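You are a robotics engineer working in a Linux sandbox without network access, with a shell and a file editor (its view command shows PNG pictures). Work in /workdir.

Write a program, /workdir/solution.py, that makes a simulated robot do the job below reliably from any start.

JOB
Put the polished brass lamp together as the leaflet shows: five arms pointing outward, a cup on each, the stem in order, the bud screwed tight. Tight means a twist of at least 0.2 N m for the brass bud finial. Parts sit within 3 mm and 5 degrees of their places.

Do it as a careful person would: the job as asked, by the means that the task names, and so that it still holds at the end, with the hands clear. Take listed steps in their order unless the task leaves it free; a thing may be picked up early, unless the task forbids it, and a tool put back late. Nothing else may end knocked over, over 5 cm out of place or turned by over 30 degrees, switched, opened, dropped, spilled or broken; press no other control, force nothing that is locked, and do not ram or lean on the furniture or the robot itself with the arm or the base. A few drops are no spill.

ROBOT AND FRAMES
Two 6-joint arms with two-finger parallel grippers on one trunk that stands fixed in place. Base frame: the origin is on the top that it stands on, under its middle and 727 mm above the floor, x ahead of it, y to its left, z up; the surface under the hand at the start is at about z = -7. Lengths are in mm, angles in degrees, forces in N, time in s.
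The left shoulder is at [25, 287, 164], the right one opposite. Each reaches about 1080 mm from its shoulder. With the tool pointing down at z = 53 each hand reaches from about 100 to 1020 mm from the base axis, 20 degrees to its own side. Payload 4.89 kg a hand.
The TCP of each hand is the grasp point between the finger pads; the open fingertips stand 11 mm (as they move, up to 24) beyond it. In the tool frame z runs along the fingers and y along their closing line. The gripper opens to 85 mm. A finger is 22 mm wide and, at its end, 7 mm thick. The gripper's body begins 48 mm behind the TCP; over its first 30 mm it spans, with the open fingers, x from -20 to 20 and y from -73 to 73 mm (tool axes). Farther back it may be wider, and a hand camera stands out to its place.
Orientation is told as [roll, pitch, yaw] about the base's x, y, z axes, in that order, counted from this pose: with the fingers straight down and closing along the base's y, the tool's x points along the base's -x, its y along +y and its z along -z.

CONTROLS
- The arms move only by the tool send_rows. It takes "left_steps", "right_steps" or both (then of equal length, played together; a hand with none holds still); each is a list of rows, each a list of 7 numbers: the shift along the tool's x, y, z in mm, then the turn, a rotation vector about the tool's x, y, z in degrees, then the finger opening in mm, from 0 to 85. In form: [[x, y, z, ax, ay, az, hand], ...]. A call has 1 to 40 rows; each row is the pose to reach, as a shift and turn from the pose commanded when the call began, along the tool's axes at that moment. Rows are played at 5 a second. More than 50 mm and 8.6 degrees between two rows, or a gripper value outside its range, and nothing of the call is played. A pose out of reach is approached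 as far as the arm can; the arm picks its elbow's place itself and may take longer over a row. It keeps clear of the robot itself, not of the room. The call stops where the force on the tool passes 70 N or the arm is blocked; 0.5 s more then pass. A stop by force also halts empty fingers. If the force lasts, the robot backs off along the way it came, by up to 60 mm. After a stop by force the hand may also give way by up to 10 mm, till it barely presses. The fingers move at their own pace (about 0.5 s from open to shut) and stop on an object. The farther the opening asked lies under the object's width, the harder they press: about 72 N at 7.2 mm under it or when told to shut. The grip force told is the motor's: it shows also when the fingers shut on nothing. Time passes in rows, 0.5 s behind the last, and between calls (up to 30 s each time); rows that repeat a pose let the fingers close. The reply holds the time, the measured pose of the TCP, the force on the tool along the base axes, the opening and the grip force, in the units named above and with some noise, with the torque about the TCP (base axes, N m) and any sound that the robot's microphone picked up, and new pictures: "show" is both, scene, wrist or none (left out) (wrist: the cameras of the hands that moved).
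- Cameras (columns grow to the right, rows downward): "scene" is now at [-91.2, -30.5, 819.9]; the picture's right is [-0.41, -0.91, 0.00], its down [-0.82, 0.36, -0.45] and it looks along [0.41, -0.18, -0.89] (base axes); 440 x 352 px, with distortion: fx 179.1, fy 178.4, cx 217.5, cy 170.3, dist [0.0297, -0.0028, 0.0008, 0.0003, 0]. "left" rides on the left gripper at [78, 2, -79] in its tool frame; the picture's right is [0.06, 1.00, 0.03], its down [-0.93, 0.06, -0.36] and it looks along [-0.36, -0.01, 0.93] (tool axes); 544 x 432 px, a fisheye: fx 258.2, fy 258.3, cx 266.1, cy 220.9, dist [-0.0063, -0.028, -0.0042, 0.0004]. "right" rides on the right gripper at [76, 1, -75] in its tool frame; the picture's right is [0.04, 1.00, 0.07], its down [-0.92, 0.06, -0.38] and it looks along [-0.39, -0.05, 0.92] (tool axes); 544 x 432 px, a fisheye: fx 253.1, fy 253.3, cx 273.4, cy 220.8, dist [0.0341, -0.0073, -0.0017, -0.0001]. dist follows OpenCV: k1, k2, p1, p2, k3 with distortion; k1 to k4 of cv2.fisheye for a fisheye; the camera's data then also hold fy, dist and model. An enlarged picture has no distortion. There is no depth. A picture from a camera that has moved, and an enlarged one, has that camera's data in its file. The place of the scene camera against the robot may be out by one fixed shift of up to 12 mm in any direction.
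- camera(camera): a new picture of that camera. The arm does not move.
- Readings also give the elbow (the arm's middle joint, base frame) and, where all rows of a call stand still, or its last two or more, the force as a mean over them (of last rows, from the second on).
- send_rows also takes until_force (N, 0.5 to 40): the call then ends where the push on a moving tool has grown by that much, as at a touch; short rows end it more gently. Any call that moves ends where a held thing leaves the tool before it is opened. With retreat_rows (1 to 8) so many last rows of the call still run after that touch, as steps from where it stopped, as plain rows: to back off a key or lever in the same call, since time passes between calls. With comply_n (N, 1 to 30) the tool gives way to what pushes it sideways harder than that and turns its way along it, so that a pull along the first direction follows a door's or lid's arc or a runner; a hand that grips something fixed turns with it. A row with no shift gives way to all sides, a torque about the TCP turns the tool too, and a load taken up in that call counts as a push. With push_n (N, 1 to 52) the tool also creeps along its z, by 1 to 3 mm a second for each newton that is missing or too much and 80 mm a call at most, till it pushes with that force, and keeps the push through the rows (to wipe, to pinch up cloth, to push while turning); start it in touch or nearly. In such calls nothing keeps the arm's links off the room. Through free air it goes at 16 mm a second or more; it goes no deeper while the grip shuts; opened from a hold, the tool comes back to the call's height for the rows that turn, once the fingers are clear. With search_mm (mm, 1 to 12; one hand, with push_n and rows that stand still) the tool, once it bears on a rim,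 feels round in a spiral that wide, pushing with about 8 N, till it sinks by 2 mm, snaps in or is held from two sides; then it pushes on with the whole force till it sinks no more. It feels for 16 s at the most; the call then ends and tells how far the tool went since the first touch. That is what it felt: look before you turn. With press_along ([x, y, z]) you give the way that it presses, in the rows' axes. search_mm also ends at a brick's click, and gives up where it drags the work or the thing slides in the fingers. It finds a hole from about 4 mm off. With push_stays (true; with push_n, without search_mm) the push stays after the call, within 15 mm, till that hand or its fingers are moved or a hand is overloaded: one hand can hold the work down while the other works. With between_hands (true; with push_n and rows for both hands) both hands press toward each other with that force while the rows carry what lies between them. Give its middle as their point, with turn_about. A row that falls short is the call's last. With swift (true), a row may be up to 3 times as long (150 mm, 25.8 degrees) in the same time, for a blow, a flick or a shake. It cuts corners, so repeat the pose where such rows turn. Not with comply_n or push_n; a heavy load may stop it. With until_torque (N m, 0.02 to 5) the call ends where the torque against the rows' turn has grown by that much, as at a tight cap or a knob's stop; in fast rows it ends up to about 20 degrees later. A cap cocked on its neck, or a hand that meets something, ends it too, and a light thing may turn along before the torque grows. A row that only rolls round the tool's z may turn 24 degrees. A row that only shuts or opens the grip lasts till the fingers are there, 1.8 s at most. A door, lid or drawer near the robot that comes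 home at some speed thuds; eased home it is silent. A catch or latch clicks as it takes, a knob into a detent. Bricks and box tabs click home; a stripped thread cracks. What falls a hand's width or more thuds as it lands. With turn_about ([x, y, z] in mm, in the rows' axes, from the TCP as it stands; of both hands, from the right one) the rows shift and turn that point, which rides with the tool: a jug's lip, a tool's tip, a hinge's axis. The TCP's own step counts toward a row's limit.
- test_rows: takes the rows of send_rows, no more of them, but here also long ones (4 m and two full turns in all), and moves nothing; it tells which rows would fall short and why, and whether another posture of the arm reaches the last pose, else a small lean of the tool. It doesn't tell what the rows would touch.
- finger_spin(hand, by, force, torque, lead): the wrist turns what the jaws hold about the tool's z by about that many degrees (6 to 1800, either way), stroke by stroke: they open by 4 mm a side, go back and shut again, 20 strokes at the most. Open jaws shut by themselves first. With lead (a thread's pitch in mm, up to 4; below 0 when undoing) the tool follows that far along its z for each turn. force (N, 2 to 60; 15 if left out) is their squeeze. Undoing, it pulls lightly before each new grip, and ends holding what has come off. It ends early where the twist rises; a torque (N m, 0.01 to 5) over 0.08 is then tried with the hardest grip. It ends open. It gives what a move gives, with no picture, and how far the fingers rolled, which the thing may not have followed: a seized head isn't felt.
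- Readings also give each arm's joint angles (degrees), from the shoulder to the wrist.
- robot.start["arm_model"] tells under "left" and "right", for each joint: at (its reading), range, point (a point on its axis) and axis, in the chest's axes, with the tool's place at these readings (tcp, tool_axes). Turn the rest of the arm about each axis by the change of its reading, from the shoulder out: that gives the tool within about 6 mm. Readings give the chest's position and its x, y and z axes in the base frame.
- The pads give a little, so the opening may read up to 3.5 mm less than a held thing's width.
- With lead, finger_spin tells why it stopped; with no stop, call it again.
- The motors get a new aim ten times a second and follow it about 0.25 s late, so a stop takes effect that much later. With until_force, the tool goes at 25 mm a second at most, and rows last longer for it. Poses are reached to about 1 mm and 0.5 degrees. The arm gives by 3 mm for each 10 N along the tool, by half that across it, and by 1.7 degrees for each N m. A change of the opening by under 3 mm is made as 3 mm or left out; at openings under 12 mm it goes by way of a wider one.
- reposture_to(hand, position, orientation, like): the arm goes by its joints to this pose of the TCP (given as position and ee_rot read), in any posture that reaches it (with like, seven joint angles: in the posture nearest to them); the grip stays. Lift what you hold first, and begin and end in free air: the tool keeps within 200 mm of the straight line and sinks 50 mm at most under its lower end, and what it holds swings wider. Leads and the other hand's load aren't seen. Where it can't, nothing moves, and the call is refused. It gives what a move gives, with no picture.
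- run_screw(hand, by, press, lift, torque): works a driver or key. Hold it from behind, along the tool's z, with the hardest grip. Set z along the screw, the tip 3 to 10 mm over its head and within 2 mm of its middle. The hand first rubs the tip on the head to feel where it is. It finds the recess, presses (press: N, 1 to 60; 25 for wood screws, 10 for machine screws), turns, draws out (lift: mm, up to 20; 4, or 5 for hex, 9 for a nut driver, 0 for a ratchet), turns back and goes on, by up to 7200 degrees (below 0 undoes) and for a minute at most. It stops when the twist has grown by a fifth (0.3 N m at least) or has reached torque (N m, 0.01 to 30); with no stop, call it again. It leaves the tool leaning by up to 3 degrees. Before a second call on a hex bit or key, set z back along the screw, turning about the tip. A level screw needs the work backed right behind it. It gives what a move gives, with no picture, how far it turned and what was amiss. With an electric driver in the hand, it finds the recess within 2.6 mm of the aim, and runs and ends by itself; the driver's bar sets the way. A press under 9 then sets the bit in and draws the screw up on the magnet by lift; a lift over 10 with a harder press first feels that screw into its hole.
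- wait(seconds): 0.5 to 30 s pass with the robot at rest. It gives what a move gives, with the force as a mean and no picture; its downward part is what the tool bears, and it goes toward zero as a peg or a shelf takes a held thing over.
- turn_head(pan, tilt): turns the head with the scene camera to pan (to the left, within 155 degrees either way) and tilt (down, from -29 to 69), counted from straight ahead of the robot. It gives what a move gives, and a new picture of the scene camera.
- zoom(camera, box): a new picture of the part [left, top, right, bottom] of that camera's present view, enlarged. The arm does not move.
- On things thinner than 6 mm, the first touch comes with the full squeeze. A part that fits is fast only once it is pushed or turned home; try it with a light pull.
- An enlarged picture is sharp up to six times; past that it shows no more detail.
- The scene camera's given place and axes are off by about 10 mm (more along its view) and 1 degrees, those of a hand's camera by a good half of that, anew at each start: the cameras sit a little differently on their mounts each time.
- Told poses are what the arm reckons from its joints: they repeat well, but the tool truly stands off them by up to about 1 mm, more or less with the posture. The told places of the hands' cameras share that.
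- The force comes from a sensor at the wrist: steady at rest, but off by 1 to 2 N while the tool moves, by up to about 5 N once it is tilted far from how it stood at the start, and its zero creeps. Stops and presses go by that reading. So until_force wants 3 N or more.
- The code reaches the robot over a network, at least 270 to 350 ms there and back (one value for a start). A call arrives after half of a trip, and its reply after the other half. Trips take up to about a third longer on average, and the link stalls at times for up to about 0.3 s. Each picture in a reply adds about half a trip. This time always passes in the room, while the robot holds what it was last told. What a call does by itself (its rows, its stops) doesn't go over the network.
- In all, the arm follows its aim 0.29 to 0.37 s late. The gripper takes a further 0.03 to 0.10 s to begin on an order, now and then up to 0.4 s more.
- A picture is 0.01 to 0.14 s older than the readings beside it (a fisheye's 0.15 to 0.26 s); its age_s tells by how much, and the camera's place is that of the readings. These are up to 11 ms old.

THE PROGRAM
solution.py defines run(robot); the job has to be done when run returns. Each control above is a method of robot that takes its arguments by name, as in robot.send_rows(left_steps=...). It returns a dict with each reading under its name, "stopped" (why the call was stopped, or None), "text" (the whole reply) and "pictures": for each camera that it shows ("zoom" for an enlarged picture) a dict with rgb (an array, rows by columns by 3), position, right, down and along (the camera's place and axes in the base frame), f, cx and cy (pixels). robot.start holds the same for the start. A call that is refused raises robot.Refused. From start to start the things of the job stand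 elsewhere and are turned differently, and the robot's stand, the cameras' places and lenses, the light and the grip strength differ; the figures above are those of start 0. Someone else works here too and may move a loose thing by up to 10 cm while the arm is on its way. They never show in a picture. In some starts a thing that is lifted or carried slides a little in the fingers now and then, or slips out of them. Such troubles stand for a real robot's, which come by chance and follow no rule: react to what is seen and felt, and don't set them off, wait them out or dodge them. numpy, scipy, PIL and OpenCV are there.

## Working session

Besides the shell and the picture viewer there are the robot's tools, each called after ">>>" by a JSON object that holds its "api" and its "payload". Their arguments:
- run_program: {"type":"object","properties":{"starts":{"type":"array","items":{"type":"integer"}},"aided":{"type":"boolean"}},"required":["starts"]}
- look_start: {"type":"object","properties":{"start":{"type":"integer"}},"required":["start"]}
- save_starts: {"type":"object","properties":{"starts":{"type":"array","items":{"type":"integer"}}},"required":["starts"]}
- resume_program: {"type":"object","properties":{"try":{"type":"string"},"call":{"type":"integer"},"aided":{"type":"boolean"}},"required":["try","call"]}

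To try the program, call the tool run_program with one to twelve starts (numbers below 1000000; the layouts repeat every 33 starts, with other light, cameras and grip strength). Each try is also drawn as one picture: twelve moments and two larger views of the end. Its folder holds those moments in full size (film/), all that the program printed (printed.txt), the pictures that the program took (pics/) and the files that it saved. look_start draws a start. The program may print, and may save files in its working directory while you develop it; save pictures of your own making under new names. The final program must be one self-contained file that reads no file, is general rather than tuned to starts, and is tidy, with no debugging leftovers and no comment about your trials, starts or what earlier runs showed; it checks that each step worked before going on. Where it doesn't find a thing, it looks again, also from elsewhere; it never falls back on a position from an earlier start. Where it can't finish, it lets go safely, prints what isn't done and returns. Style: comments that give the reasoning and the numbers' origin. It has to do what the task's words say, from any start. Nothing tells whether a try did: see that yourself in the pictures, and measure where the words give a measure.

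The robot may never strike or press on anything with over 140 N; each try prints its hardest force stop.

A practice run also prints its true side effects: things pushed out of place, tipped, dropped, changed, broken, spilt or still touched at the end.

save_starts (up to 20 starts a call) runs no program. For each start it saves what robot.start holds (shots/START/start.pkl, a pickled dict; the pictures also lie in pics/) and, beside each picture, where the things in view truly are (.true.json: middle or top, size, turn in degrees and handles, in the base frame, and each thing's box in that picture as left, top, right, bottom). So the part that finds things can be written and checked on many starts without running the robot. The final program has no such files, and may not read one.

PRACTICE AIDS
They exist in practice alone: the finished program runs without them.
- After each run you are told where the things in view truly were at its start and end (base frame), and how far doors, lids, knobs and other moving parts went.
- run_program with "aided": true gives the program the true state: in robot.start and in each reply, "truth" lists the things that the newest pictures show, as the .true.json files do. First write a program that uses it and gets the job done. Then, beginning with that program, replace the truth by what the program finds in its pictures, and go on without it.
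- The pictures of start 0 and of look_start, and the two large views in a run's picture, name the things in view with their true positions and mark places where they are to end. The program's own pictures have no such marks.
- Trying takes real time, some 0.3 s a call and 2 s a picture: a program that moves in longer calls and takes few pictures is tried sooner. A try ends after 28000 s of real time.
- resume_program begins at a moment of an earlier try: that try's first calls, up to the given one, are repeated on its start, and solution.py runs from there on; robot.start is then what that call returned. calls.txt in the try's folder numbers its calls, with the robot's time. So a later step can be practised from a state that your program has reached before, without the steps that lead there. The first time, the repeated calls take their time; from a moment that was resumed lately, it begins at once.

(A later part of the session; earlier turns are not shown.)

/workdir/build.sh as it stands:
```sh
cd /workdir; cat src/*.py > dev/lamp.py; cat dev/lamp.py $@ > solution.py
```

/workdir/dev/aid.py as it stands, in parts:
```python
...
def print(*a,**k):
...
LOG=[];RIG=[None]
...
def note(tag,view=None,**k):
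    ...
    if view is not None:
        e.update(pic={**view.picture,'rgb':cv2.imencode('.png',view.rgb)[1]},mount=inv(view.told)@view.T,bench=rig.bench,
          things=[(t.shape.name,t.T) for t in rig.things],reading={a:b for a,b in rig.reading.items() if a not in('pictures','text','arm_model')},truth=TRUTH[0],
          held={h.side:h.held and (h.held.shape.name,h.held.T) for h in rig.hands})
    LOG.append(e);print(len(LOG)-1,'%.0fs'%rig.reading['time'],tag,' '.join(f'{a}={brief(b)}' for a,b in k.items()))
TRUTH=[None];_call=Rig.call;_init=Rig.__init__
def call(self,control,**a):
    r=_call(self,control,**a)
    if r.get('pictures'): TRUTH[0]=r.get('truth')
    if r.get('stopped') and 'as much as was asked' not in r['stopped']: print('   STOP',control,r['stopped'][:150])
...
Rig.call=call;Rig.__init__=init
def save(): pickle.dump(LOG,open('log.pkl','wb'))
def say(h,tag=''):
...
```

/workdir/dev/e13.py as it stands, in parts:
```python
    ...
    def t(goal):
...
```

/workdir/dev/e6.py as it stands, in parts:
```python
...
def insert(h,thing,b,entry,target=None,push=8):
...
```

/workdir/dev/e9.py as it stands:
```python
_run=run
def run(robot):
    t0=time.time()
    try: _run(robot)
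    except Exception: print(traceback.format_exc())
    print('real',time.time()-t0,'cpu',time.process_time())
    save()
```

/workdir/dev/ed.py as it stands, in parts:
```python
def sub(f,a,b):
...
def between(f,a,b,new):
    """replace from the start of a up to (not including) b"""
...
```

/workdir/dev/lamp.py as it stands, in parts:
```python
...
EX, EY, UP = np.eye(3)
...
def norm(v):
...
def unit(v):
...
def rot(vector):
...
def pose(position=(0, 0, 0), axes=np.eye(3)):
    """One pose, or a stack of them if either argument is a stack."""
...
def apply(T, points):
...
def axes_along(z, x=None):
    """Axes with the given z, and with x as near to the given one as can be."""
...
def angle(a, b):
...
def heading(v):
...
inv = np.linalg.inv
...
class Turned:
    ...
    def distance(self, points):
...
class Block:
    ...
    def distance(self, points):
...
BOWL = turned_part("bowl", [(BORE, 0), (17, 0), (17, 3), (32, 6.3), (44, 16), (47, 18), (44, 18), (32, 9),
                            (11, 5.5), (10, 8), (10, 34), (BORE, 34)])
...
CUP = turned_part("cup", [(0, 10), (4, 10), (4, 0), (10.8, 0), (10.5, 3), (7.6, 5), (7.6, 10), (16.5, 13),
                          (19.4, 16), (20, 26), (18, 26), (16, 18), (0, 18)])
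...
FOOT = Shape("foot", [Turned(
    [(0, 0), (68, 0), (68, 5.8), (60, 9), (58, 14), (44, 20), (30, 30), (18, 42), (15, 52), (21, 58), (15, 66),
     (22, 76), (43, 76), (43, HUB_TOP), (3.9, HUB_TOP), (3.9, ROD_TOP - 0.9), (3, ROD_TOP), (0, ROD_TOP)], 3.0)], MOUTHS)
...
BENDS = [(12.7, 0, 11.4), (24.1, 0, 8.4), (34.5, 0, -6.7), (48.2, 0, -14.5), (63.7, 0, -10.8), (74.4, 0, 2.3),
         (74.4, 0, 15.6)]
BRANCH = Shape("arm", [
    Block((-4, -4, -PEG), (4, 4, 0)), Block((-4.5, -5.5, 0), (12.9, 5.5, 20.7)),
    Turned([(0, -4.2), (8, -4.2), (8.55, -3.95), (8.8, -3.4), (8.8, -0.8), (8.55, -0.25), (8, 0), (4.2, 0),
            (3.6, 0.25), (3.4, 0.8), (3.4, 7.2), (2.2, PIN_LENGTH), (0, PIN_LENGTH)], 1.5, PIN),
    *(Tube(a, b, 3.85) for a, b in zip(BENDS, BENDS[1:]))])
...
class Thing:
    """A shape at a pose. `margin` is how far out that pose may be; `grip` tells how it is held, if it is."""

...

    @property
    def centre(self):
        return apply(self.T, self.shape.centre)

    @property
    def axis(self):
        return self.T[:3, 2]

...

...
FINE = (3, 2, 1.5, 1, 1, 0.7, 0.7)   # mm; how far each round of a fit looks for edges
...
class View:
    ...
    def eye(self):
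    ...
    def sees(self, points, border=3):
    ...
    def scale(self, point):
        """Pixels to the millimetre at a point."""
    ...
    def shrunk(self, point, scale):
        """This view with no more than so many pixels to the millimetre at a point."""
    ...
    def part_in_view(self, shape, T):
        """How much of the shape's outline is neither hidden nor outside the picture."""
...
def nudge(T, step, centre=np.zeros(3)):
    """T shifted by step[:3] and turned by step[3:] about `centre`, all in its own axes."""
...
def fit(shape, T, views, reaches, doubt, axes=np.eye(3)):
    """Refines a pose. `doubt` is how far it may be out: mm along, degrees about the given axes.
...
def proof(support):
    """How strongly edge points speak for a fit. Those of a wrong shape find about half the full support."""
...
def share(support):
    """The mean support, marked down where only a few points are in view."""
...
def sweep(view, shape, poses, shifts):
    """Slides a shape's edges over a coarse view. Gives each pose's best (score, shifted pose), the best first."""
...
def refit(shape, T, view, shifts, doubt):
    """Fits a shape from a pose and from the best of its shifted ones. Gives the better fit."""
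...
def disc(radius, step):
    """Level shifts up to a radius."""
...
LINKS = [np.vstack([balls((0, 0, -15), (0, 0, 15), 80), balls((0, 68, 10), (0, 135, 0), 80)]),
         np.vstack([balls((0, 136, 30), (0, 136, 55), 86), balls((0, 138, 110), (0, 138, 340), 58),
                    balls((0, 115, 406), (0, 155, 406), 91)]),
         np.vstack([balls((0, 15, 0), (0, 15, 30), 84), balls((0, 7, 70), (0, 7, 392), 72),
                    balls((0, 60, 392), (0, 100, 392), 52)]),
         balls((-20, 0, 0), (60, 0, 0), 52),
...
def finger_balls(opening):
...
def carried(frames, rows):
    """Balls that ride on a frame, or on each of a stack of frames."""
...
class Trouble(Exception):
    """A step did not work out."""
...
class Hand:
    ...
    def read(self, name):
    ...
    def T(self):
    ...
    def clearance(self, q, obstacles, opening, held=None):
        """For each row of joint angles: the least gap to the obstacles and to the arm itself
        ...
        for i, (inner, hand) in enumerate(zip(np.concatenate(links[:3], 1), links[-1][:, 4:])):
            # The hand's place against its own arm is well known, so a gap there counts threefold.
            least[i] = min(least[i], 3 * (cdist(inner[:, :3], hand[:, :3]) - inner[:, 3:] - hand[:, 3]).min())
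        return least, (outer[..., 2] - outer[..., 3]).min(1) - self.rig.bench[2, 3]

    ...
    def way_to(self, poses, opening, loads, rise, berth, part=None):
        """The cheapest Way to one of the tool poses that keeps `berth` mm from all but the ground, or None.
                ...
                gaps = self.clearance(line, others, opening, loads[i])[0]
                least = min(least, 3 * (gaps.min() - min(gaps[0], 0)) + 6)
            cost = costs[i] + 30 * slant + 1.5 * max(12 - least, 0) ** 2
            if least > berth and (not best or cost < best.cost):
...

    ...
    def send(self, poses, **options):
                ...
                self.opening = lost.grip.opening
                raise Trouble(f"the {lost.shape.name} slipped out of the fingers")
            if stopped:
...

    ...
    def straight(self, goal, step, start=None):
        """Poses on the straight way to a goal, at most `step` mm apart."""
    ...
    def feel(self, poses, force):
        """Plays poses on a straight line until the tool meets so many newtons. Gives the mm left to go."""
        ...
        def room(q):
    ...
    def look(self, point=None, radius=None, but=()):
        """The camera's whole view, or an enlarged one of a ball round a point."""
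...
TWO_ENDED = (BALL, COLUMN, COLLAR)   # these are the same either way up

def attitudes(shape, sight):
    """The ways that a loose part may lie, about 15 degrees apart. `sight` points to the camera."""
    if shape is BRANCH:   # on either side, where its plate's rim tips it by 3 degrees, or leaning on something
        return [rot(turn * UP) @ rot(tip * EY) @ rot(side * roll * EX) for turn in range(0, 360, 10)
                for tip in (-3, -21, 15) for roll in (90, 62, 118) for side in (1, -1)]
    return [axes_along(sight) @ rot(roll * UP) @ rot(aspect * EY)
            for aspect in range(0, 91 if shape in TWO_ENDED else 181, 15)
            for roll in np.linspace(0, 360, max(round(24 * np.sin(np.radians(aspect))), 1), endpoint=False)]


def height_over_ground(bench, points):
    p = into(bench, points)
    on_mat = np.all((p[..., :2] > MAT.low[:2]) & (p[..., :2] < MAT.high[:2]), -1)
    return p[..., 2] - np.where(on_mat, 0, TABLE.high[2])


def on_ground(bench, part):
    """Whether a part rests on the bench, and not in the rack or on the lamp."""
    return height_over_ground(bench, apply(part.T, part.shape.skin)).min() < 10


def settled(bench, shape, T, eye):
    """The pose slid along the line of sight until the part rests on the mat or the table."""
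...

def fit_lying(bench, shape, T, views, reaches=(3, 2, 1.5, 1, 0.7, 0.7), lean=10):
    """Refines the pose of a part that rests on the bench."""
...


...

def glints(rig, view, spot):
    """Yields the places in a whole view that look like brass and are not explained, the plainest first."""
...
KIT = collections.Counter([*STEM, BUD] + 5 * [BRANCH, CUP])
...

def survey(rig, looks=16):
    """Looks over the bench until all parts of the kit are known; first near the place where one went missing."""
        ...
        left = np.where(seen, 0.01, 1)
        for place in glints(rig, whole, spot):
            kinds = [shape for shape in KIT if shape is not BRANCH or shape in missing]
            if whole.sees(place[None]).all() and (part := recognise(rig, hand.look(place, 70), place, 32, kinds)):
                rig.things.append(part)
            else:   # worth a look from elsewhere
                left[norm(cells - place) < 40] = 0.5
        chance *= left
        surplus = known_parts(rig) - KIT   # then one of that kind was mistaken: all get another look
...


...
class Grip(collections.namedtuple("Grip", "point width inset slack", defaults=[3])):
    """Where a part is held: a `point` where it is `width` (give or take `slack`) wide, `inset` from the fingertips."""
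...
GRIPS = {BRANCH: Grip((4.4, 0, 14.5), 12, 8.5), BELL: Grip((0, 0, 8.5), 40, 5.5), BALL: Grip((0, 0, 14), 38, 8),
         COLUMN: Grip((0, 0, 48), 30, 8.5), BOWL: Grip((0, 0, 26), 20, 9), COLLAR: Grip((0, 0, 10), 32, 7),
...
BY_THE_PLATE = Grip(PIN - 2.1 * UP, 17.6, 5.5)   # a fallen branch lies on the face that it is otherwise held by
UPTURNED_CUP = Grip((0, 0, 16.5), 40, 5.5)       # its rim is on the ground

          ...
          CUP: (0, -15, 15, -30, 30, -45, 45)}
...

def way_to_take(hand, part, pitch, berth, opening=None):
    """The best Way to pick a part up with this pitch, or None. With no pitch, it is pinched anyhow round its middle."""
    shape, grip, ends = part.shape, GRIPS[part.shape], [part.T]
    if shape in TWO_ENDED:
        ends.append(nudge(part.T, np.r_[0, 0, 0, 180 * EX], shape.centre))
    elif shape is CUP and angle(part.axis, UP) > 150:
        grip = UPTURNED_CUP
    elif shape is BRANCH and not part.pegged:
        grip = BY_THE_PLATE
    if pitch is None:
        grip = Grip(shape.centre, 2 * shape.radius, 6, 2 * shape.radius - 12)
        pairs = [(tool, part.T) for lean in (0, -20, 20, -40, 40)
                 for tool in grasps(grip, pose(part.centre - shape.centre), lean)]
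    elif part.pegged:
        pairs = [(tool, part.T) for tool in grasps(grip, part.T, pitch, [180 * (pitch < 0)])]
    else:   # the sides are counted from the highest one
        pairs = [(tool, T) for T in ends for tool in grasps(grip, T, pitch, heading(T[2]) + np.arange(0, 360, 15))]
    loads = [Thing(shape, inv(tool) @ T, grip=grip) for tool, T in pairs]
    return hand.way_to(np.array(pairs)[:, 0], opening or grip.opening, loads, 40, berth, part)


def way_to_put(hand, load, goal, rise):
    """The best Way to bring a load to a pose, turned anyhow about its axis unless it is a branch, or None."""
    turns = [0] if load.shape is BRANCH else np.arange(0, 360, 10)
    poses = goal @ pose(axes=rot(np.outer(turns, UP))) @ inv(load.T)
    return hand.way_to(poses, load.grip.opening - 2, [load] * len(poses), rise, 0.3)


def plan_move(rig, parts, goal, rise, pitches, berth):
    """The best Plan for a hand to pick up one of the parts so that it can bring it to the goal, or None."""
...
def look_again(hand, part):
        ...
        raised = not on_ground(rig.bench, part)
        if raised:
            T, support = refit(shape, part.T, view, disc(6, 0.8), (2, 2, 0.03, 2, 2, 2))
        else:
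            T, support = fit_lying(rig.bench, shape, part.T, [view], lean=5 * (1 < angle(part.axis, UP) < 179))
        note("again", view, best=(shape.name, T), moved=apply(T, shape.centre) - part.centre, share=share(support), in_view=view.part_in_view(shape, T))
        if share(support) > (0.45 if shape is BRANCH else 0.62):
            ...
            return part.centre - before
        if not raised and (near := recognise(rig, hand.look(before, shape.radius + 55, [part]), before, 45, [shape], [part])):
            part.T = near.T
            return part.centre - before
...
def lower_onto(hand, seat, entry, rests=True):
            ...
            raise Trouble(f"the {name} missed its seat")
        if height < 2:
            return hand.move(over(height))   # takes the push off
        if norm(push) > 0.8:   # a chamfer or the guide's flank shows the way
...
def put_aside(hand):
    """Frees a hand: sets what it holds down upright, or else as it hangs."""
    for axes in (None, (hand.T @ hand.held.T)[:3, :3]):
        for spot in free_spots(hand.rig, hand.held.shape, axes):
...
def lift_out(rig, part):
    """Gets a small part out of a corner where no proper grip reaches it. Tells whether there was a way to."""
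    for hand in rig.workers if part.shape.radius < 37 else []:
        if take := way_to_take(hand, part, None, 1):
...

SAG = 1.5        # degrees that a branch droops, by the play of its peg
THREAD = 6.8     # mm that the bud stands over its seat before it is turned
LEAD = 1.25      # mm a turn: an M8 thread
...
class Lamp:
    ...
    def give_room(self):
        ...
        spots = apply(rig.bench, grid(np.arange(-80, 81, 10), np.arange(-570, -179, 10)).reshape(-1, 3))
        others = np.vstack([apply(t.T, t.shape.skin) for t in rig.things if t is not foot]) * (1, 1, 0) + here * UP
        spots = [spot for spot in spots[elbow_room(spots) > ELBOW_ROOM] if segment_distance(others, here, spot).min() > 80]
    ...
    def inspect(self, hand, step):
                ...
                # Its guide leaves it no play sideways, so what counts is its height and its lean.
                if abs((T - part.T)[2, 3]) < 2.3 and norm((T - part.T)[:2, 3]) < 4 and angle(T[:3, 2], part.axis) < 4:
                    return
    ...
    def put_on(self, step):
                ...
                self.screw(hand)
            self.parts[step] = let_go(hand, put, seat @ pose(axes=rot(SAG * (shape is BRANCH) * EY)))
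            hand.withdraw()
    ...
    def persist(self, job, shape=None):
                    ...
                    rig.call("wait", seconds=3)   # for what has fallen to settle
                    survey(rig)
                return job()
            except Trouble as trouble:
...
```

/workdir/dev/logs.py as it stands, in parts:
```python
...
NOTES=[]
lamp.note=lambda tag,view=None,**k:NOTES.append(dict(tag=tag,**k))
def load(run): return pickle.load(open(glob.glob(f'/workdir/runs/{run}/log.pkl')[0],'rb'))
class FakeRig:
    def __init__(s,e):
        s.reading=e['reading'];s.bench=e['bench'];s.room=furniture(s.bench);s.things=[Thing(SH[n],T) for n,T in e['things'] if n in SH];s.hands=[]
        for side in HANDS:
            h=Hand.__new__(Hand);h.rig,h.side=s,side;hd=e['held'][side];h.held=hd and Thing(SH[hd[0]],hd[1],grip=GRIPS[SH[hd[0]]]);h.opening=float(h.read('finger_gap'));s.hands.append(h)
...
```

```bash
cd /workdir && for f in runs/0[12]*/notes.txt; do grep -B3 "slipped out" $f | grep -v "^--" | cut -c1-70 | tr '\n' '|' | sed "s#^#${f:5:13} #" | sed 's/STOP send_rows stopped//g; s/out of the fingers//g' | cut -c1-420; grep -q "slipped out" $f && echo; done; echo; grep -l together runs/0*/notes.txt | wc -l; ls -d runs/0* | wc -l; df -h /workdir | tail -1; grep -h " held " runs/02[17]*/notes.txt | python3 -c "
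import sys,re,numpy as np
for l in sys.stdin:
    m=np.array(re.search(r'moved=\[(.*?)\]',l)[1].split(),float)
    if np.linalg.norm(m)>2.5: print(re.search(r'best=(\w+)',l)[1],l[l.index('moved'):].strip())"
```

```text
017_start44/n 65 146s again best=bell [389.7 592.4 6.3 t0.0 h0.0] moved=[1.02 1.50 0|66 155s gripped gap=39.6 F=[0.10 0.40 0.60] off=[0.18 -0.41 -0.31]|    in row 19 (left hand): the held thing left t|Trouble: the bell slipped .|120 467s again best=ball [460.7 -59.3 -2.7 t0.0 h-180.0] moved=[0.33 -|121 476s gripped gap=37.6 F=[-1.10 0.70 -1.20] off=[-0.17 0.80 -0.20]|    in row 17 (left hand): the held thing left t|T

021_start37/n 94 475s again best=ball [311.8 307.5 0.9 t0.0 h-0.0] moved=[-0.05 0.84|95 484s gripped gap=37.1 F=[-1.10 -1.80 -1.10] off=[-0.40 -0.18 -0.16]|    in row 10 (left hand): the held thing left t|Trouble: the ball slipped .|

021_start63/n    STOP finger_spin the force on the tool passed its limit at 72 N (th|169 1062s spin sunk=-28.5 text=['fingers rolled: 0.0', 'strokes: 1']|Trouble: the bud did not screw home.|Trouble: the bud slipped .|

021_start71/n 94 475s again best=arm [330.4 148.3 37.0 t3.9 h98.2] moved=[-0.81 -0.2|95 482s gripped gap=12.2 F=[0.60 0.40 0.10] off=[-0.08 0.01 0.04]|    in row 12 (left hand): the held thing left t|Trouble: the arm slipped .|

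027_start50/n 42 115s again best=arm [183.4 108.5 40.0 t2.7 h93.0] moved=[-0.18 -0.5|43 122s gripped gap=12.2 F=[-1.30 0.30 1.00] off=[-0.10 -0.21 -0.25]|    in row 7 (right hand): the held thing left t|Trouble: the arm slipped .|

027_start51/n 66 195s again best=arm [271.0 119.0 41.6 t3.5 h86.7] moved=[0.30 -0.52|67 203s gripped gap=12.1 F=[-0.30 -0.80 0.50] off=[-0.43 -0.28 -0.15]|    in row 12 (right hand): the held thing left |Trouble: the arm slipped .|

027_start60/n 97 399s again best=bell [259.9 -301.7 4.4 t0.0 h139.2] moved=[0.67 -1.|98 409s gripped gap=39.2 F=[0.70 -0.30 0.60] off=[-0.08 0.22 0.18]|    in row 6 (right hand): the held thing left t|Trouble: the bell slipped .|


15
73
/dev/vda        252G  6.4G   75G   8% /Traceback (most recent call last):
  File "<string>", line 4, in <module>
    m=np.array(re.search(r'moved=\[(.*?)\]',l)[1].split(),float)
               ~~~~~~~~~~~~~~~~~~~~~~~~~~~~~~~^^^
TypeError: 'NoneType' object is not subscriptable
```

```bash
cd /workdir && cat dev/util.py | head -40; cat > dev/t32.py <<'E'
from logs import *
def att(shape,sight,step=15,roll=12):
    out=[]
    for aspect in range(0,181,step):
        for side in np.linspace(0,360,max(round(360/step*np.sin(np.radians(aspect))),1),endpoint=False):
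            out+=list(axes_along(sight)@rot(np.outer(np.arange(0,360,roll),UP))@rot(aspect*EY)@rot(side*UP))
    return np.array(out)
L=load('027_start51');ims=[]
idx=[i for i,e in enumerate(L) if e['tag']=='recognise' and norm(e['place'][:2]-(275,160))<40][:int(sys.argv[1])]
for i in idx:
    e=L[i];rig,h,v=scene(e);t0=time.time();place=e['place'];shape=BRANCH
    sight=v.eye-place;place=place+sight/sight[2]*10
    coarse=v.shrunk(place,24/35);shifts=disc(42,1.5/coarse.scale(place))
    A=att(shape,v.eye-place,20,12);A=A[np.abs(A[:,2,0])<0.85]
    R=sweep(coarse,shape,pose(place,A)@pose(-shape.centre),shifts);t1=time.time()
    F=[fit(shape,T,[v],(4,3,2,1.5,1,1,.7,.7),(3,3,15,10,10,10),axes_along(sight)) for s,T in R[:20]]
    k=np.argmax([proof(f[1]) for f in F]);T,s=F[k]
    print(i,len(A),'%.1f %.1f'%(t1-t0,time.time()-t1),(place-(275,146,37)).round(),'rank',k,'%.2f %.2f'%(R[0][0],R[k][0]),apply(T,shape.centre).round(1),'tilt %.0f share %.2f proof %.0f inview %.2f'%(angle(T[:3,2],UP),share(s),proof(s),v.part_in_view(shape,T)))
    ims.append(draw(v,[(shape,T)],text=str(i)))
tile(ims,4)
E
cd dev && OMP_NUM_THREADS=1 python3 t32.py 12
```

```text
import sys,pickle,glob,time; sys.path.insert(0,'/workdir/dev');sys.path.insert(0,'/workdir')
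from lamp import *
np.set_printoptions(precision=2,suppress=True,linewidth=170)
def draw(v,items,sc=1,text=''):
    im=cv2.resize(v.rgb,None,fx=sc,fy=sc,interpolation=cv2.INTER_CUBIC).copy()
    for shape,T in items:
        _,uv,n=v.edges_of(shape,T);s=edge_equations(v,shape,T,0.6)[3]
        for p,w in zip(uv,s): cv2.circle(im,tuple(int(x) for x in np.round(((p+.5)*sc-.5)*16)),12,(int(255*(1-w)),int(255*w),255 if w<.3 else 0),-1,cv2.LINE_AA,4)
    for i,t in enumerate(text.split('\n')): cv2.putText(im,t,(3,14+14*i),0,.45,(255,255,255),1,cv2.LINE_AA)
    return im
def tile(ims,cols,out='/workdir/pics/m0.png'):
    h=max(i.shape[0] for i in ims);w=max(i.shape[1] for i in ims);W=np.zeros((h*((len(ims)+cols-1)//cols),w*cols,3),'u1')
    for k,i in enumerate(ims): W[k//cols*h:k//cols*h+i.shape[0],k%cols*w:k%cols*w+i.shape[1]]=i
    cv2.imwrite(out,W[...,::-1])
74 2704 3.5 1.1 [-1. 38. -6.] rank 9 0.52 0.48 [278.8 138.8  13. ] tilt 35 share 0.50 proof 2 inview 0.67
76 2692 2.8 1.4 [-14.  13.  -6.] rank 0 0.61 0.61 [219.2 154.5  31.8] tilt 151 share 0.50 proof 3 inview 0.41
79 2720 2.9 1.3 [-2. 32. -6.] rank 12 0.51 0.46 [274.8 146.9  34.8] tilt 39 share 0.74 proof 42 inview 0.74
83 2708 3.0 1.4 [-15.   6.  -6.] rank 0 0.57 0.57 [275.  146.9  34.8] tilt 38 share 0.56 proof 15 inview 0.98
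88 2692 3.1 1.3 [-1. 34. -6.] rank 0 0.64 0.64 [274.7 147.   34.7] tilt 38 share 0.68 proof 40 inview 0.98
90 2696 3.0 1.2 [-5.  7. -6.] rank 0 0.58 0.58 [274.7 147.1  35.5] tilt 39 share 0.67 proof 42 inview 1.00
97 2704 3.0 1.2 [-0. 34. -6.] rank 11 0.51 0.47 [274.9 147.   35.8] tilt 39 share 0.69 proof 34 inview 0.73
99 2696 3.0 1.2 [-4.  7. -6.] rank 0 0.68 0.68 [275.  147.1  34.9] tilt 39 share 0.65 proof 37 inview 1.00
104 2712 3.1 1.4 [-4. 26. -6.] rank 0 0.57 0.57 [275.7 147.3  34.9] tilt 39 share 0.64 proof 32 inview 0.94
110 2732 3.0 1.6 [-19.   3.  -6.] rank 0 0.61 0.61 [275.3 147.4  35.5] tilt 39 share 0.69 proof 43 inview 0.98
113 2696 3.1 1.5 [-14.  15.  -6.] rank 0 0.71 0.71 [275.5 146.6  35.9] tilt 39 share 0.71 proof 48 inview 0.98
115 2708 3.0 1.5 [ 1. 38. -6.] rank 1 0.50 0.49 [276.2 146.6  35.6] tilt 41 share 0.54 proof 9 inview 0.65
```

```bash
cd /workdir && cat > dev/t30.py <<'E'
from replay import *
for shape,grip,pitches in [(s,GRIPS[s],TO_FIT[s]+(75,90)) for s in TO_FIT]+[(BRANCH,BY_THE_PLATE,(0,45,90,-90))]:
    o=[]
    for p in pitches:
        tool=grasps(grip,np.eye(4),p,[180*(p<0)] if grip is not BY_THE_PLATE else [90])[0]
        rows=np.vstack([LINKS[-1],finger_balls(grip.opening)]);out=UP if abs(p)<70 else -tool[:3,2]
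        B=carried(pose(np.outer(np.r_[0:30:7.5,30:100:15],out))@tool,rows)
        o.append('%d:%.1f'%(p,(shape.distance(B[...,:3])-B[...,3]).min()))
    print(shape.name,*o)
E
cd dev && python3 t30.py
```

```text
arm -24:6.0 -30:6.0 -17:6.0 -40:6.0 42:6.0 50:6.0 -50:6.0 75:-10.8 90:-12.6
bell -38:5.6 -44:5.6 58:5.6 75:5.6 90:5.6
ball -38:5.6 -44:5.6 58:5.6 75:5.6 90:5.6
column 0:5.6 -20:5.6 20:5.6 -40:5.6 45:5.6 -50:5.6 75:5.6 90:5.6
bowl 0:5.6 -15:5.6 15:5.6 75:-0.7 90:-7.1
collar 0:5.6 -15:5.6 15:5.6 -30:5.6 30:5.6 75:5.6 90:5.6
bud 0:5.6 75:6.0 90:6.0
cup 0:5.6 -15:5.6 15:5.6 -30:5.6 30:5.6 -45:5.6 45:5.6 75:5.6 90:5.6
arm 0:5.4 45:5.6 90:5.6 -90:5.6
```

```bash
cd /workdir && python3 - <<'E'
import sys;sys.path.insert(0,'dev')
from ed import *
between(5,"def attitudes(shape, sight):","def height_over_ground",
'''def attitudes(shape, sight):
    """The ways that a loose part may be turned, 12 to 20 degrees apart. `sight` points to the camera."""
    def ring(count):
        return rot(np.outer(np.linspace(0, 360, max(round(count), 1), endpoint=False), UP))

    if shape is BRANCH:
        turned = [ring(30) @ rot(aspect * EY) @ side
                  for aspect in range(0, 181, 20) for side in ring(18 * np.sin(np.radians(aspect)))]
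    else:   # a turned part looks the same from all sides
        turned = [ring(24 * np.sin(np.radians(aspect))) @ rot(aspect * EY)
                  for aspect in range(0, 91 if shape in TWO_ENDED else 181, 15)]
    return axes_along(sight) @ np.concatenate(turned)


''')
sub(5,'''    """Whether a part rests on the bench, and not in the rack or on the lamp."""
    return height_over_ground(bench, apply(part.T, part.shape.skin)).min() < 10''',
'''    """Whether a part rests on the bench, and not only on the rack, the lamp or another part."""
    return height_over_ground(bench, part.skin).min() < 3''')
sub(1,'''    @property
    def axis(self):''','''    @property
    def skin(self):
        return apply(self.T, self.shape.skin)

    @property
    def axis(self):''')
sub(7,"np.vstack([apply(t.T, t.shape.skin) for t in rig.things if t is not foot])","np.vstack([t.skin for t in rig.things if t is not foot])")
between(5,"def fit_lying(","def glints(",
'''def fit_lying(bench, shape, T, view, lean=10):
    """Refines the pose of a part that rests on the bench."""
    for reach in FINE:
        T, support = fit(shape, settled(bench, shape, T, view.eye), [view], [reach], (3, 3, 0.1, lean, lean, lean))
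    return T, support


def fit_propped(shape, T, view):
    """Refines the pose of a part that may rest on anything. Its size in the picture tells how far off it is."""
    return fit(shape, T, [view], (4, *FINE), (3, 3, 15, 10, 10, 10), axes_along(view.eye - T[:3, 3]))


def recognise(rig, view, place, radius, kinds, but=(), fallen=()):
    """The part that lies within `radius` of a place, as a Thing, or None if none is plain to see.

    Only `fallen` kinds are looked for on top of other things.
    """
    fits, others = [], [t for t in rig.things if t not in but]
    for shape in kinds:
        coarse = view.shrunk(place, 24 / min(shape.radius, 35))   # so that 15 degrees make a few pixels
        shifts = disc(max(radius, shape.radius - 5), 1.5 / coarse.scale(place))
        found = sweep(coarse, shape, pose(place, attitudes(shape, view.eye - place)) @ pose(-shape.centre), shifts)
        # Seen edge on, a branch matches any straight edge, so it needs many more guesses.
        found = [T for score, T in found[:25 if shape is BRANCH else 5] if score > 0.3]
        ways = [partial(fit_lying, rig.bench)] + [fit_propped] * (shape in fallen)
        guesses = [(T, way, 0) for T in found for way in ways]
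        if shape is not BRANCH:   # in doubt, it stands upright
            guesses += [(T, partial(ways[0], lean=0), 3) for _, T in sweep(coarse, shape, [pose(place - shape.centre)], shifts)]
        for T, way, bonus in guesses:
            T, support = way(shape, T, view)
            part = Thing(shape, T)
            if way is fit_propped and proof(support) > 0:   # it must touch something, and sink into nothing
                gaps = [t.distance(part.skin).min() for t in rig.room[:2] + others]
                if min(gaps[1:]) > 4 or min(gaps) < -4:
                    continue
            if all(t.distance(part.centre) > (-4 if shape is BRANCH else 6) for t in others):
                fits.append((proof(support) + bonus - 5 * (way is fit_propped), way, part))
    if not fits:
        return None
    _, way, best = max(fits, key=lambda f: f[0])
    best.T, support = way(best.shape, best.T, view)
    rival = max([0] + [p for p, _, t in fits if t.shape is not best.shape and norm(t.centre - best.centre) < 20])
    in_view = view.part_in_view(best.shape, best.T)
    note("recognise", view, place=place, best=(best.shape.name, best.T), share=share(support), proof=proof(support), rival=rival, in_view=in_view, propped=way is fit_propped)
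    lead = 2 if abs(unit(view.eye - best.centre) @ best.axis) > 0.96 else 1.3   # end on, all turned parts are mere rings
    plain = share(support) > (0.58 if best.shape is BRANCH else 0.64) and proof(support) > max(lead * rival, 20)
    return best if plain and in_view > 0.65 else None


''')
between(5,"        for place in glints(rig, whole, spot):\n            kinds","                rig.things.append(part)\n            else:",
'''        kinds = [shape for shape in KIT if shape is not BRANCH or shape in missing]
        fallen, size = missing if missing.total() < 3 else (), 100 if BRANCH in missing else 70
        for place in glints(rig, whole, spot):
            part = whole.sees(place[None]).all() and recognise(rig, hand.look(place, size), place, 32, kinds, (), fallen)
            if part:
''')
between(6,"        if raised:\n            T, support = refit(shape, part.T, view, disc(6, 0.8), (2, 2, 0.03","        note(\"again\"",
'''        if raised:
            T, support = refit(shape, part.T, view, disc(6, 0.8), (2, 2, 0.03 if part.pegged else 2, 2, 2, 2))
        else:
            T, support = fit_lying(rig.bench, shape, part.T, view, 5 * (1 < angle(part.axis, UP) < 179))
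''')
sub(6,'''        if not raised and (near := recognise(rig, hand.look(before, shape.radius + 55, [part]), before, 45, [shape], [part])):
''','''        wider = hand.look(before, shape.radius + 55, [part])
        if near := recognise(rig, wider, before, 45, [shape], [part], [shape] * raised):
''')
between(6,"def way_to_take(","def way_to_put(",
'''def way_to_take(hand, part, pitch, berth, opening=None):
    """The best Way to pick a part up with this pitch, or None. With no pitch, it is pinched anyhow round its middle."""
    shape, sides = part.shape, np.arange(0, 360, 15)

    def way(grip, pairs):
        loads = [Thing(shape, inv(tool) @ T, grip=grip) for tool, T in pairs]
        return hand.way_to(np.array(pairs)[:, 0], opening or grip.opening, loads, 40, berth, part)

    if pitch is None:
        grip = Grip(shape.centre, 2 * shape.radius, 6, 2 * shape.radius - 12)
        if shape is BRANCH:
            grip, sides = BY_THE_TUBE, heading(part.T[:, 0]) + np.array([0, 180])
        level = pose(apply(part.T, grip.point) - grip.point)
        return way(grip, [(tool, part.T) for lean in (0, -20, 20, -40, 40) for tool in grasps(grip, level, lean, sides)])
    grip, ends = GRIPS[shape], [part.T]
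    if shape in TWO_ENDED:
        ends.append(nudge(part.T, np.r_[0, 0, 0, 180 * EX], shape.centre))
    elif shape is CUP and angle(part.axis, UP) > 150:
        grip = UPTURNED_CUP
    elif shape is BRANCH:
        by_the_block = way(grip, [(tool, part.T) for tool in grasps(grip, part.T, pitch, [180 * (pitch < 0)])])
        if by_the_block or part.pegged:
            return by_the_block
        grip = BY_THE_PLATE
    # The sides are counted from the highest one.
    return way(grip, [(tool, T) for T in ends for tool in grasps(grip, T, pitch, heading(T[2]) + sides)])


''')
sub(6,"UPTURNED_CUP = Grip(","BY_THE_TUBE = Grip(BENDS[3], 20, 4, 15)          # the last resort for one that is caught somewhere\nUPTURNED_CUP = Grip(")
sub(6,"    for axes in (None, (hand.T @ hand.held.T)[:3, :3]):","    for axes in (None, (hand.T @ hand.held.T)[:3, :3])[hand.held.grip is BY_THE_TUBE:]:")
sub(6,'''    """Gets a small part out of a corner where no proper grip reaches it. Tells whether there was a way to."""
    for hand in rig.workers if part.shape.radius < 37 else []:''','''    """Gets a part out of a corner where no proper grip reaches it. Tells whether there was a way to."""
    for hand in [] if part.shape is BOWL else rig.workers:   # the bowl is wider than the jaws''')
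sub(4,'''                least = min(least, 3 * (gaps.min() - min(gaps[0], 0)) + 6)
''','''                least = min(least, 3 * (gaps.min() - min(gaps[0], 0)) + 6, 3 * self.clearance(line, [part], opening)[0].min())
''')
sub(4,'''            # The hand's place against its own arm is well known, so a gap there counts threefold.
            least[i] = min(least[i], 3 * (cdist(inner[:, :3], hand[:, :3]) - inner[:, 3:] - hand[:, 3]).min())''',
'''            # The robot stops its hand about 6 mm from its own arm. That gap is well known, so it counts threefold.
            least[i] = min(least[i], 3 * (cdist(inner[:, :3], hand[:, :3]) - inner[:, 3:] - hand[:, 3] - 6).min())''')
sub(6,"        if height < 2:\n","        if height < 3.2:\n")
sub(7,"abs((T - part.T)[2, 3]) < 2.3","abs((T - part.T)[2, 3]) < 2.6")
sub(7,"seat @ pose(axes=rot(SAG * (shape is BRANCH) * EY)))","seat @ SAG if shape is BRANCH else seat)")
sub(7,"SAG = 1.5        # degrees that a branch droops, by the play of its peg\n","SAG = pose(0.6 * UP, rot(2 * EY))   # a branch tips over its block's outer edge, by the play of its peg\n")
sub(7,"                    survey(rig)\n","                    survey(rig, 16 if attempt < 5 else 5)\n")
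sub(5,"def survey(rig, looks=16):","def survey(rig, looks):")
E
grep -n "fit_lying\|fit(" src/*.py | cut -c1-170; python3 --version; grep -h " pin " runs/02[17]*/notes.txt | python3 -c "
import sys,re,numpy as np
M=np.array([re.search(r'moved=\[(.*?)\]',l)[1].split() for l in sys.stdin],float);print(M.mean(0),M.std(0))"; grep -h "placed best=arm" runs/02[17]*/notes.txt | grep -o " t[0-9.]*" | tr -d t | python3 -c "
import sys,numpy as np;x=np.loadtxt(sys.stdin);print(x.mean(),x.std())"
```

```text
src/20_vision.py:171:def fit(shape, T, views, reaches, doubt, axes=np.eye(3)):
src/20_vision.py:212:def refit(shape, T, view, shifts, doubt):
src/20_vision.py:215:    return max((fit(shape, guess, [view], FINE, doubt) for guess in guesses), key=lambda f: share(f[1]))
src/50_find.py:74:def fit_lying(bench, shape, T, view, lean=10):
src/50_find.py:77:        T, support = fit(shape, settled(bench, shape, T, view.eye), [view], [reach], (3, 3, 0.1, lean, lean, lean))
src/50_find.py:83:    return fit(shape, T, [view], (4, *FINE), (3, 3, 15, 10, 10, 10), axes_along(view.eye - T[:3, 3]))
src/50_find.py:98:        ways = [partial(fit_lying, rig.bench)] + [fit_propped] * (shape in fallen)
src/50_find.py:216:    T, support = fit(PLAIN_FOOT, best[0][1] if best else guesses[0], [view], (5, 4, 3, 2, 1.5, 1, 1), doubt)
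src/50_find.py:303:                T, support = fit(BRANCH, T, [view], FINE, (3, 3, 0.05, 2, 2, 3))
src/60_work.py:110:            T, support = refit(shape, part.T, view, disc(6, 0.8), (2, 2, 0.03 if part.pegged else 2, 2, 2, 2))
src/60_work.py:112:            T, support = fit_lying(rig.bench, shape, part.T, view, 5 * (1 < angle(part.axis, UP) < 179))
src/60_work.py:189:        fits = [fit(shape, T, [view], FINE[1:], doubt, axes) for T in guesses]
src/60_work.py:204:        T, support = fit(shape, T, [view], FINE[3:], (0.2, 0.5, 0.2, 0.5, 0.2, 0.5), axes)
src/70_lamp.py:65:                T, seen = fit(FOOT, T, [view], FINE, (2, 2, 0.03, 0, 0, 1))
src/70_lamp.py:137:            T, support = refit(BRANCH, branch.T, view, disc(9, 0.8), (1.5, 1.5, 0.2, 1, 1, 2))
src/70_lamp.py:144:            T, support = refit(FOOT, foot.T, view, disc(6, 0.8), (2, 2, 0.1, 0, 0, 2 * (step < 5)))
src/70_lamp.py:202:            T, support = refit(shape, part.T, view, np.outer(np.arange(0, 18, 0.7), UP), (1, 1, 1, 2, 2, 2))
Python 3.13.15
[ 0.08096386  0.10686747 -0.10301205] [0.99284624 0.97689072 0.17185547]
2.3655555555555554 0.3300374090281656
```

```bash
cd /workdir && python3 - <<'E'
import sys;sys.path.insert(0,'dev')
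from ed import *
sub(7,"pose(0.6 * UP, rot(2 * EY))","pose(0.8 * UP, rot(2.3 * EY))")
sub(5,"missing.total()","sum(missing.values())")
E
sh build.sh dev/aid.py dev/e9.py; cat > dev/t32.py <<'E'
from logs import *
L=load(sys.argv[1]);a,b=map(int,sys.argv[2:4])
for i,e in list(enumerate(L))[a:b]:
    if e['tag']!='recognise': continue
    rig,h,v=scene(e);t0=time.time();NOTES.clear()
    r=recognise(rig,v,e['place'],32,list(KIT),(),[BRANCH,CUP])
    n=NOTES[-1] if NOTES else None
    print(i,e['place'].round(),'%.1fs'%(time.time()-t0),'was',e['best'][0],'%.2f'%e['share'],'OK' if r else '--',n and '%s %s t%.0f %.2f %.0f %s'%(n['best'][0],apply(n['best'][1],SH[n['best'][0]].centre).round(1),angle(n['best'][1][:3,2],UP),n['share'],n['proof'],'P'*n['propped']))
E
cd dev; export OMP_NUM_THREADS=1; (python3 t32.py 027_start51 74 118 > /tmp/a &  python3 t32.py 021_start71 95 130; wait; cat /tmp/a)
```

```text
98 [332. 205.  16.] 9.1s was arm 0.66 OK arm [344.3 186.9  28.4] t89 0.69 36 
105 [ 514. -168.   19.] 9.1s was arm 0.30 -- bell [ 498.8 -144.7   14.8] t33 0.34 -11 
107 [ 514. -168.   19.] 9.9s was arm 0.48 -- collar [ 515.5 -135.9    0.9] t0 0.25 -12 
110 [ 497. -130.    7.] 9.1s was arm 0.68 OK arm [ 512.  -160.4    0.1] t83 0.75 50 
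74 [277. 180.  21.] 8.8s was ball 0.33 -- ball [289.2 157.   25.4] t62 0.33 -9 
76 [264. 154.  21.] 10.3s was ball 0.34 -- arm [222.2 158.1  29.7] t12 0.40 -3 
79 [276. 178.  21.] 9.4s was ball 0.32 OK arm [274.7 146.9  35.2] t39 0.74 44 P
81 [157. 321.  12.] 8.9s was ball 0.40 -- ball [173.2 325.8  16.8] t88 0.39 -5 
83 [263. 152.  21.] 9.9s was bud 0.33 OK arm [274.9 147.   34.9] t39 0.71 49 P
85 [78. 35. 12.] 9.3s was ball 0.25 -- ball [67.4 23.1 16.9] t74 0.24 -12 
88 [276. 180.  21.] 8.6s was ball 0.27 OK arm [274.4 147.2  36.2] t39 0.67 38 
90 [272. 152.  21.] 8.9s was ball 0.18 OK arm [274.6 147.1  36.2] t39 0.67 41 
92 [80. 22. 12.] 8.8s was ball 0.26 -- ball [81.1 31.2 16.4] t63 0.27 -15 
94 [87. 51. 12.] 8.8s was ball 0.26 -- ball [70.  30.7 17. ] t112 0.26 -13 
97 [276. 181.  21.] 9.1s was bud 0.25 -- arm [275.3 175.8  -8.9] t74 0.45 -3 P
99 [273. 153.  21.] 9.1s was ball 0.19 OK arm [274.8 147.1  36.2] t39 0.64 34 
101 [160. 317.  12.] 8.7s was ball 0.35 -- ball [148.5 335.7  16.9] t77 0.35 -9 
104 [276. 175.  21.] 10.0s was bud 0.33 OK arm [275.2 147.3  35.7] t39 0.68 41 P
106 [152. 321.  12.] 8.7s was ball 0.37 -- ball [172.1 320.1  16.9] t93 0.37 -6 
108 [289. 200.  21.] 9.4s was collar 0.23 -- arm [264.  172.   44.2] t72 0.23 -20 
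110 [260. 151.  21.] 11.1s was ball 0.44 OK arm [274.9 147.2  36.3] t39 0.69 43 
113 [269. 161.  21.] 11.2s was arm 0.44 OK arm [275.3 146.6  36.2] t39 0.71 49 
115 [285. 184.  21.] 10.5s was ball 0.32 OK arm [275.4 146.7  36.2] t40 0.73 38 
117 [148. 322.  12.] 9.0s was ball 0.31 -- ball [133.  329.4  16.5] t59 0.31 -10 
```

```bash
cd /workdir && python3 - <<'E'
s=open('dev/aid.py').read()
if 'CAP' not in s:
    s=s.replace("    r=_call(self,control,**a)\n","    if self.reading['time']>CAP[0]: raise RuntimeError('time cap')\n    r=_call(self,control,**a)\n").replace("TRUTH=[None];","CAP=[3000];TRUTH=[None];")
    s=s.replace("cv2.imencode('.png',view.rgb)[1]","cv2.imencode('.png',view.rgb)[1]").replace("    LOG.append(e);print(","    if not LOG: LOGF.append(open('log.pkl','wb'))\n    pickle.dump(e,LOGF[0]);LOGF[0].flush();LOG.append(0);print(").replace("LOG=[];","LOG=[];LOGF=[];").replace("def save(): pickle.dump(LOG,open('log.pkl','wb'))","def save(): import resource;print('real rss',resource.getrusage(0).ru_maxrss//1024)")
    open('dev/aid.py','w').write(s)
    s=open('dev/logs.py').read()
    s=s.replace("def load(run): return pickle.load(open(glob.glob(f'/workdir/runs/{run}/log.pkl')[0],'rb'))","""def load(run):
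    f=open(glob.glob(f'/workdir/runs/{run}/log.pkl')[0],'rb');L=[]
    try:
        while True: L.append(pickle.load(f))
    except (EOFError,pickle.UnpicklingError): return L[0] if isinstance(L[0],list) else L""")
    open('dev/logs.py','w').write(s)
E
cat > dev/e14.py <<'E'
# stress: drop things on purpose while lifting
_co=close_on;RNG=[];DROPS=collections.Counter()
def close_on(hand,part,tool,load):
    if not RNG: RNG.append(np.random.default_rng(int(abs(sum(hand.rig.robot.start['left_position']))*10)))
    pegged=part.pegged;_co(hand,part,tool,load);r=RNG[0]
    if part.shape is FOOT or not WANT(part,pegged,r): return
    DROPS[part.shape]+=1;h=r.uniform(30,75 if pegged else 90)
    hand.feel(hand.straight(pose(h*unit((hand.way_out-hand.aim)[:3,3]))@hand.aim,5),15)
    lost,hand.held,hand.rig.lost_at=hand.held,None,hand.T[:3,3];hand.grip(lost.grip.opening)
    raise Trouble(f'DROPPED {lost.shape.name} from {h:.0f}')
E
cat > dev/e15.py <<'E'
def WANT(part,pegged,r): return pegged and DROPS[BRANCH]<5 and r.random()<0.75
Lamp.build=lambda s:([s.persist(j) for j in (partial(survey,s.rig,24),s.give_room,s.clear_round)],[s.persist(partial(s.put_on,k),BRANCH) for k in range(5)])
CAP[0]=2200
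E
sh build.sh dev/aid.py dev/e14.py dev/e15.py dev/e9.py
```

```text
(no output)
```

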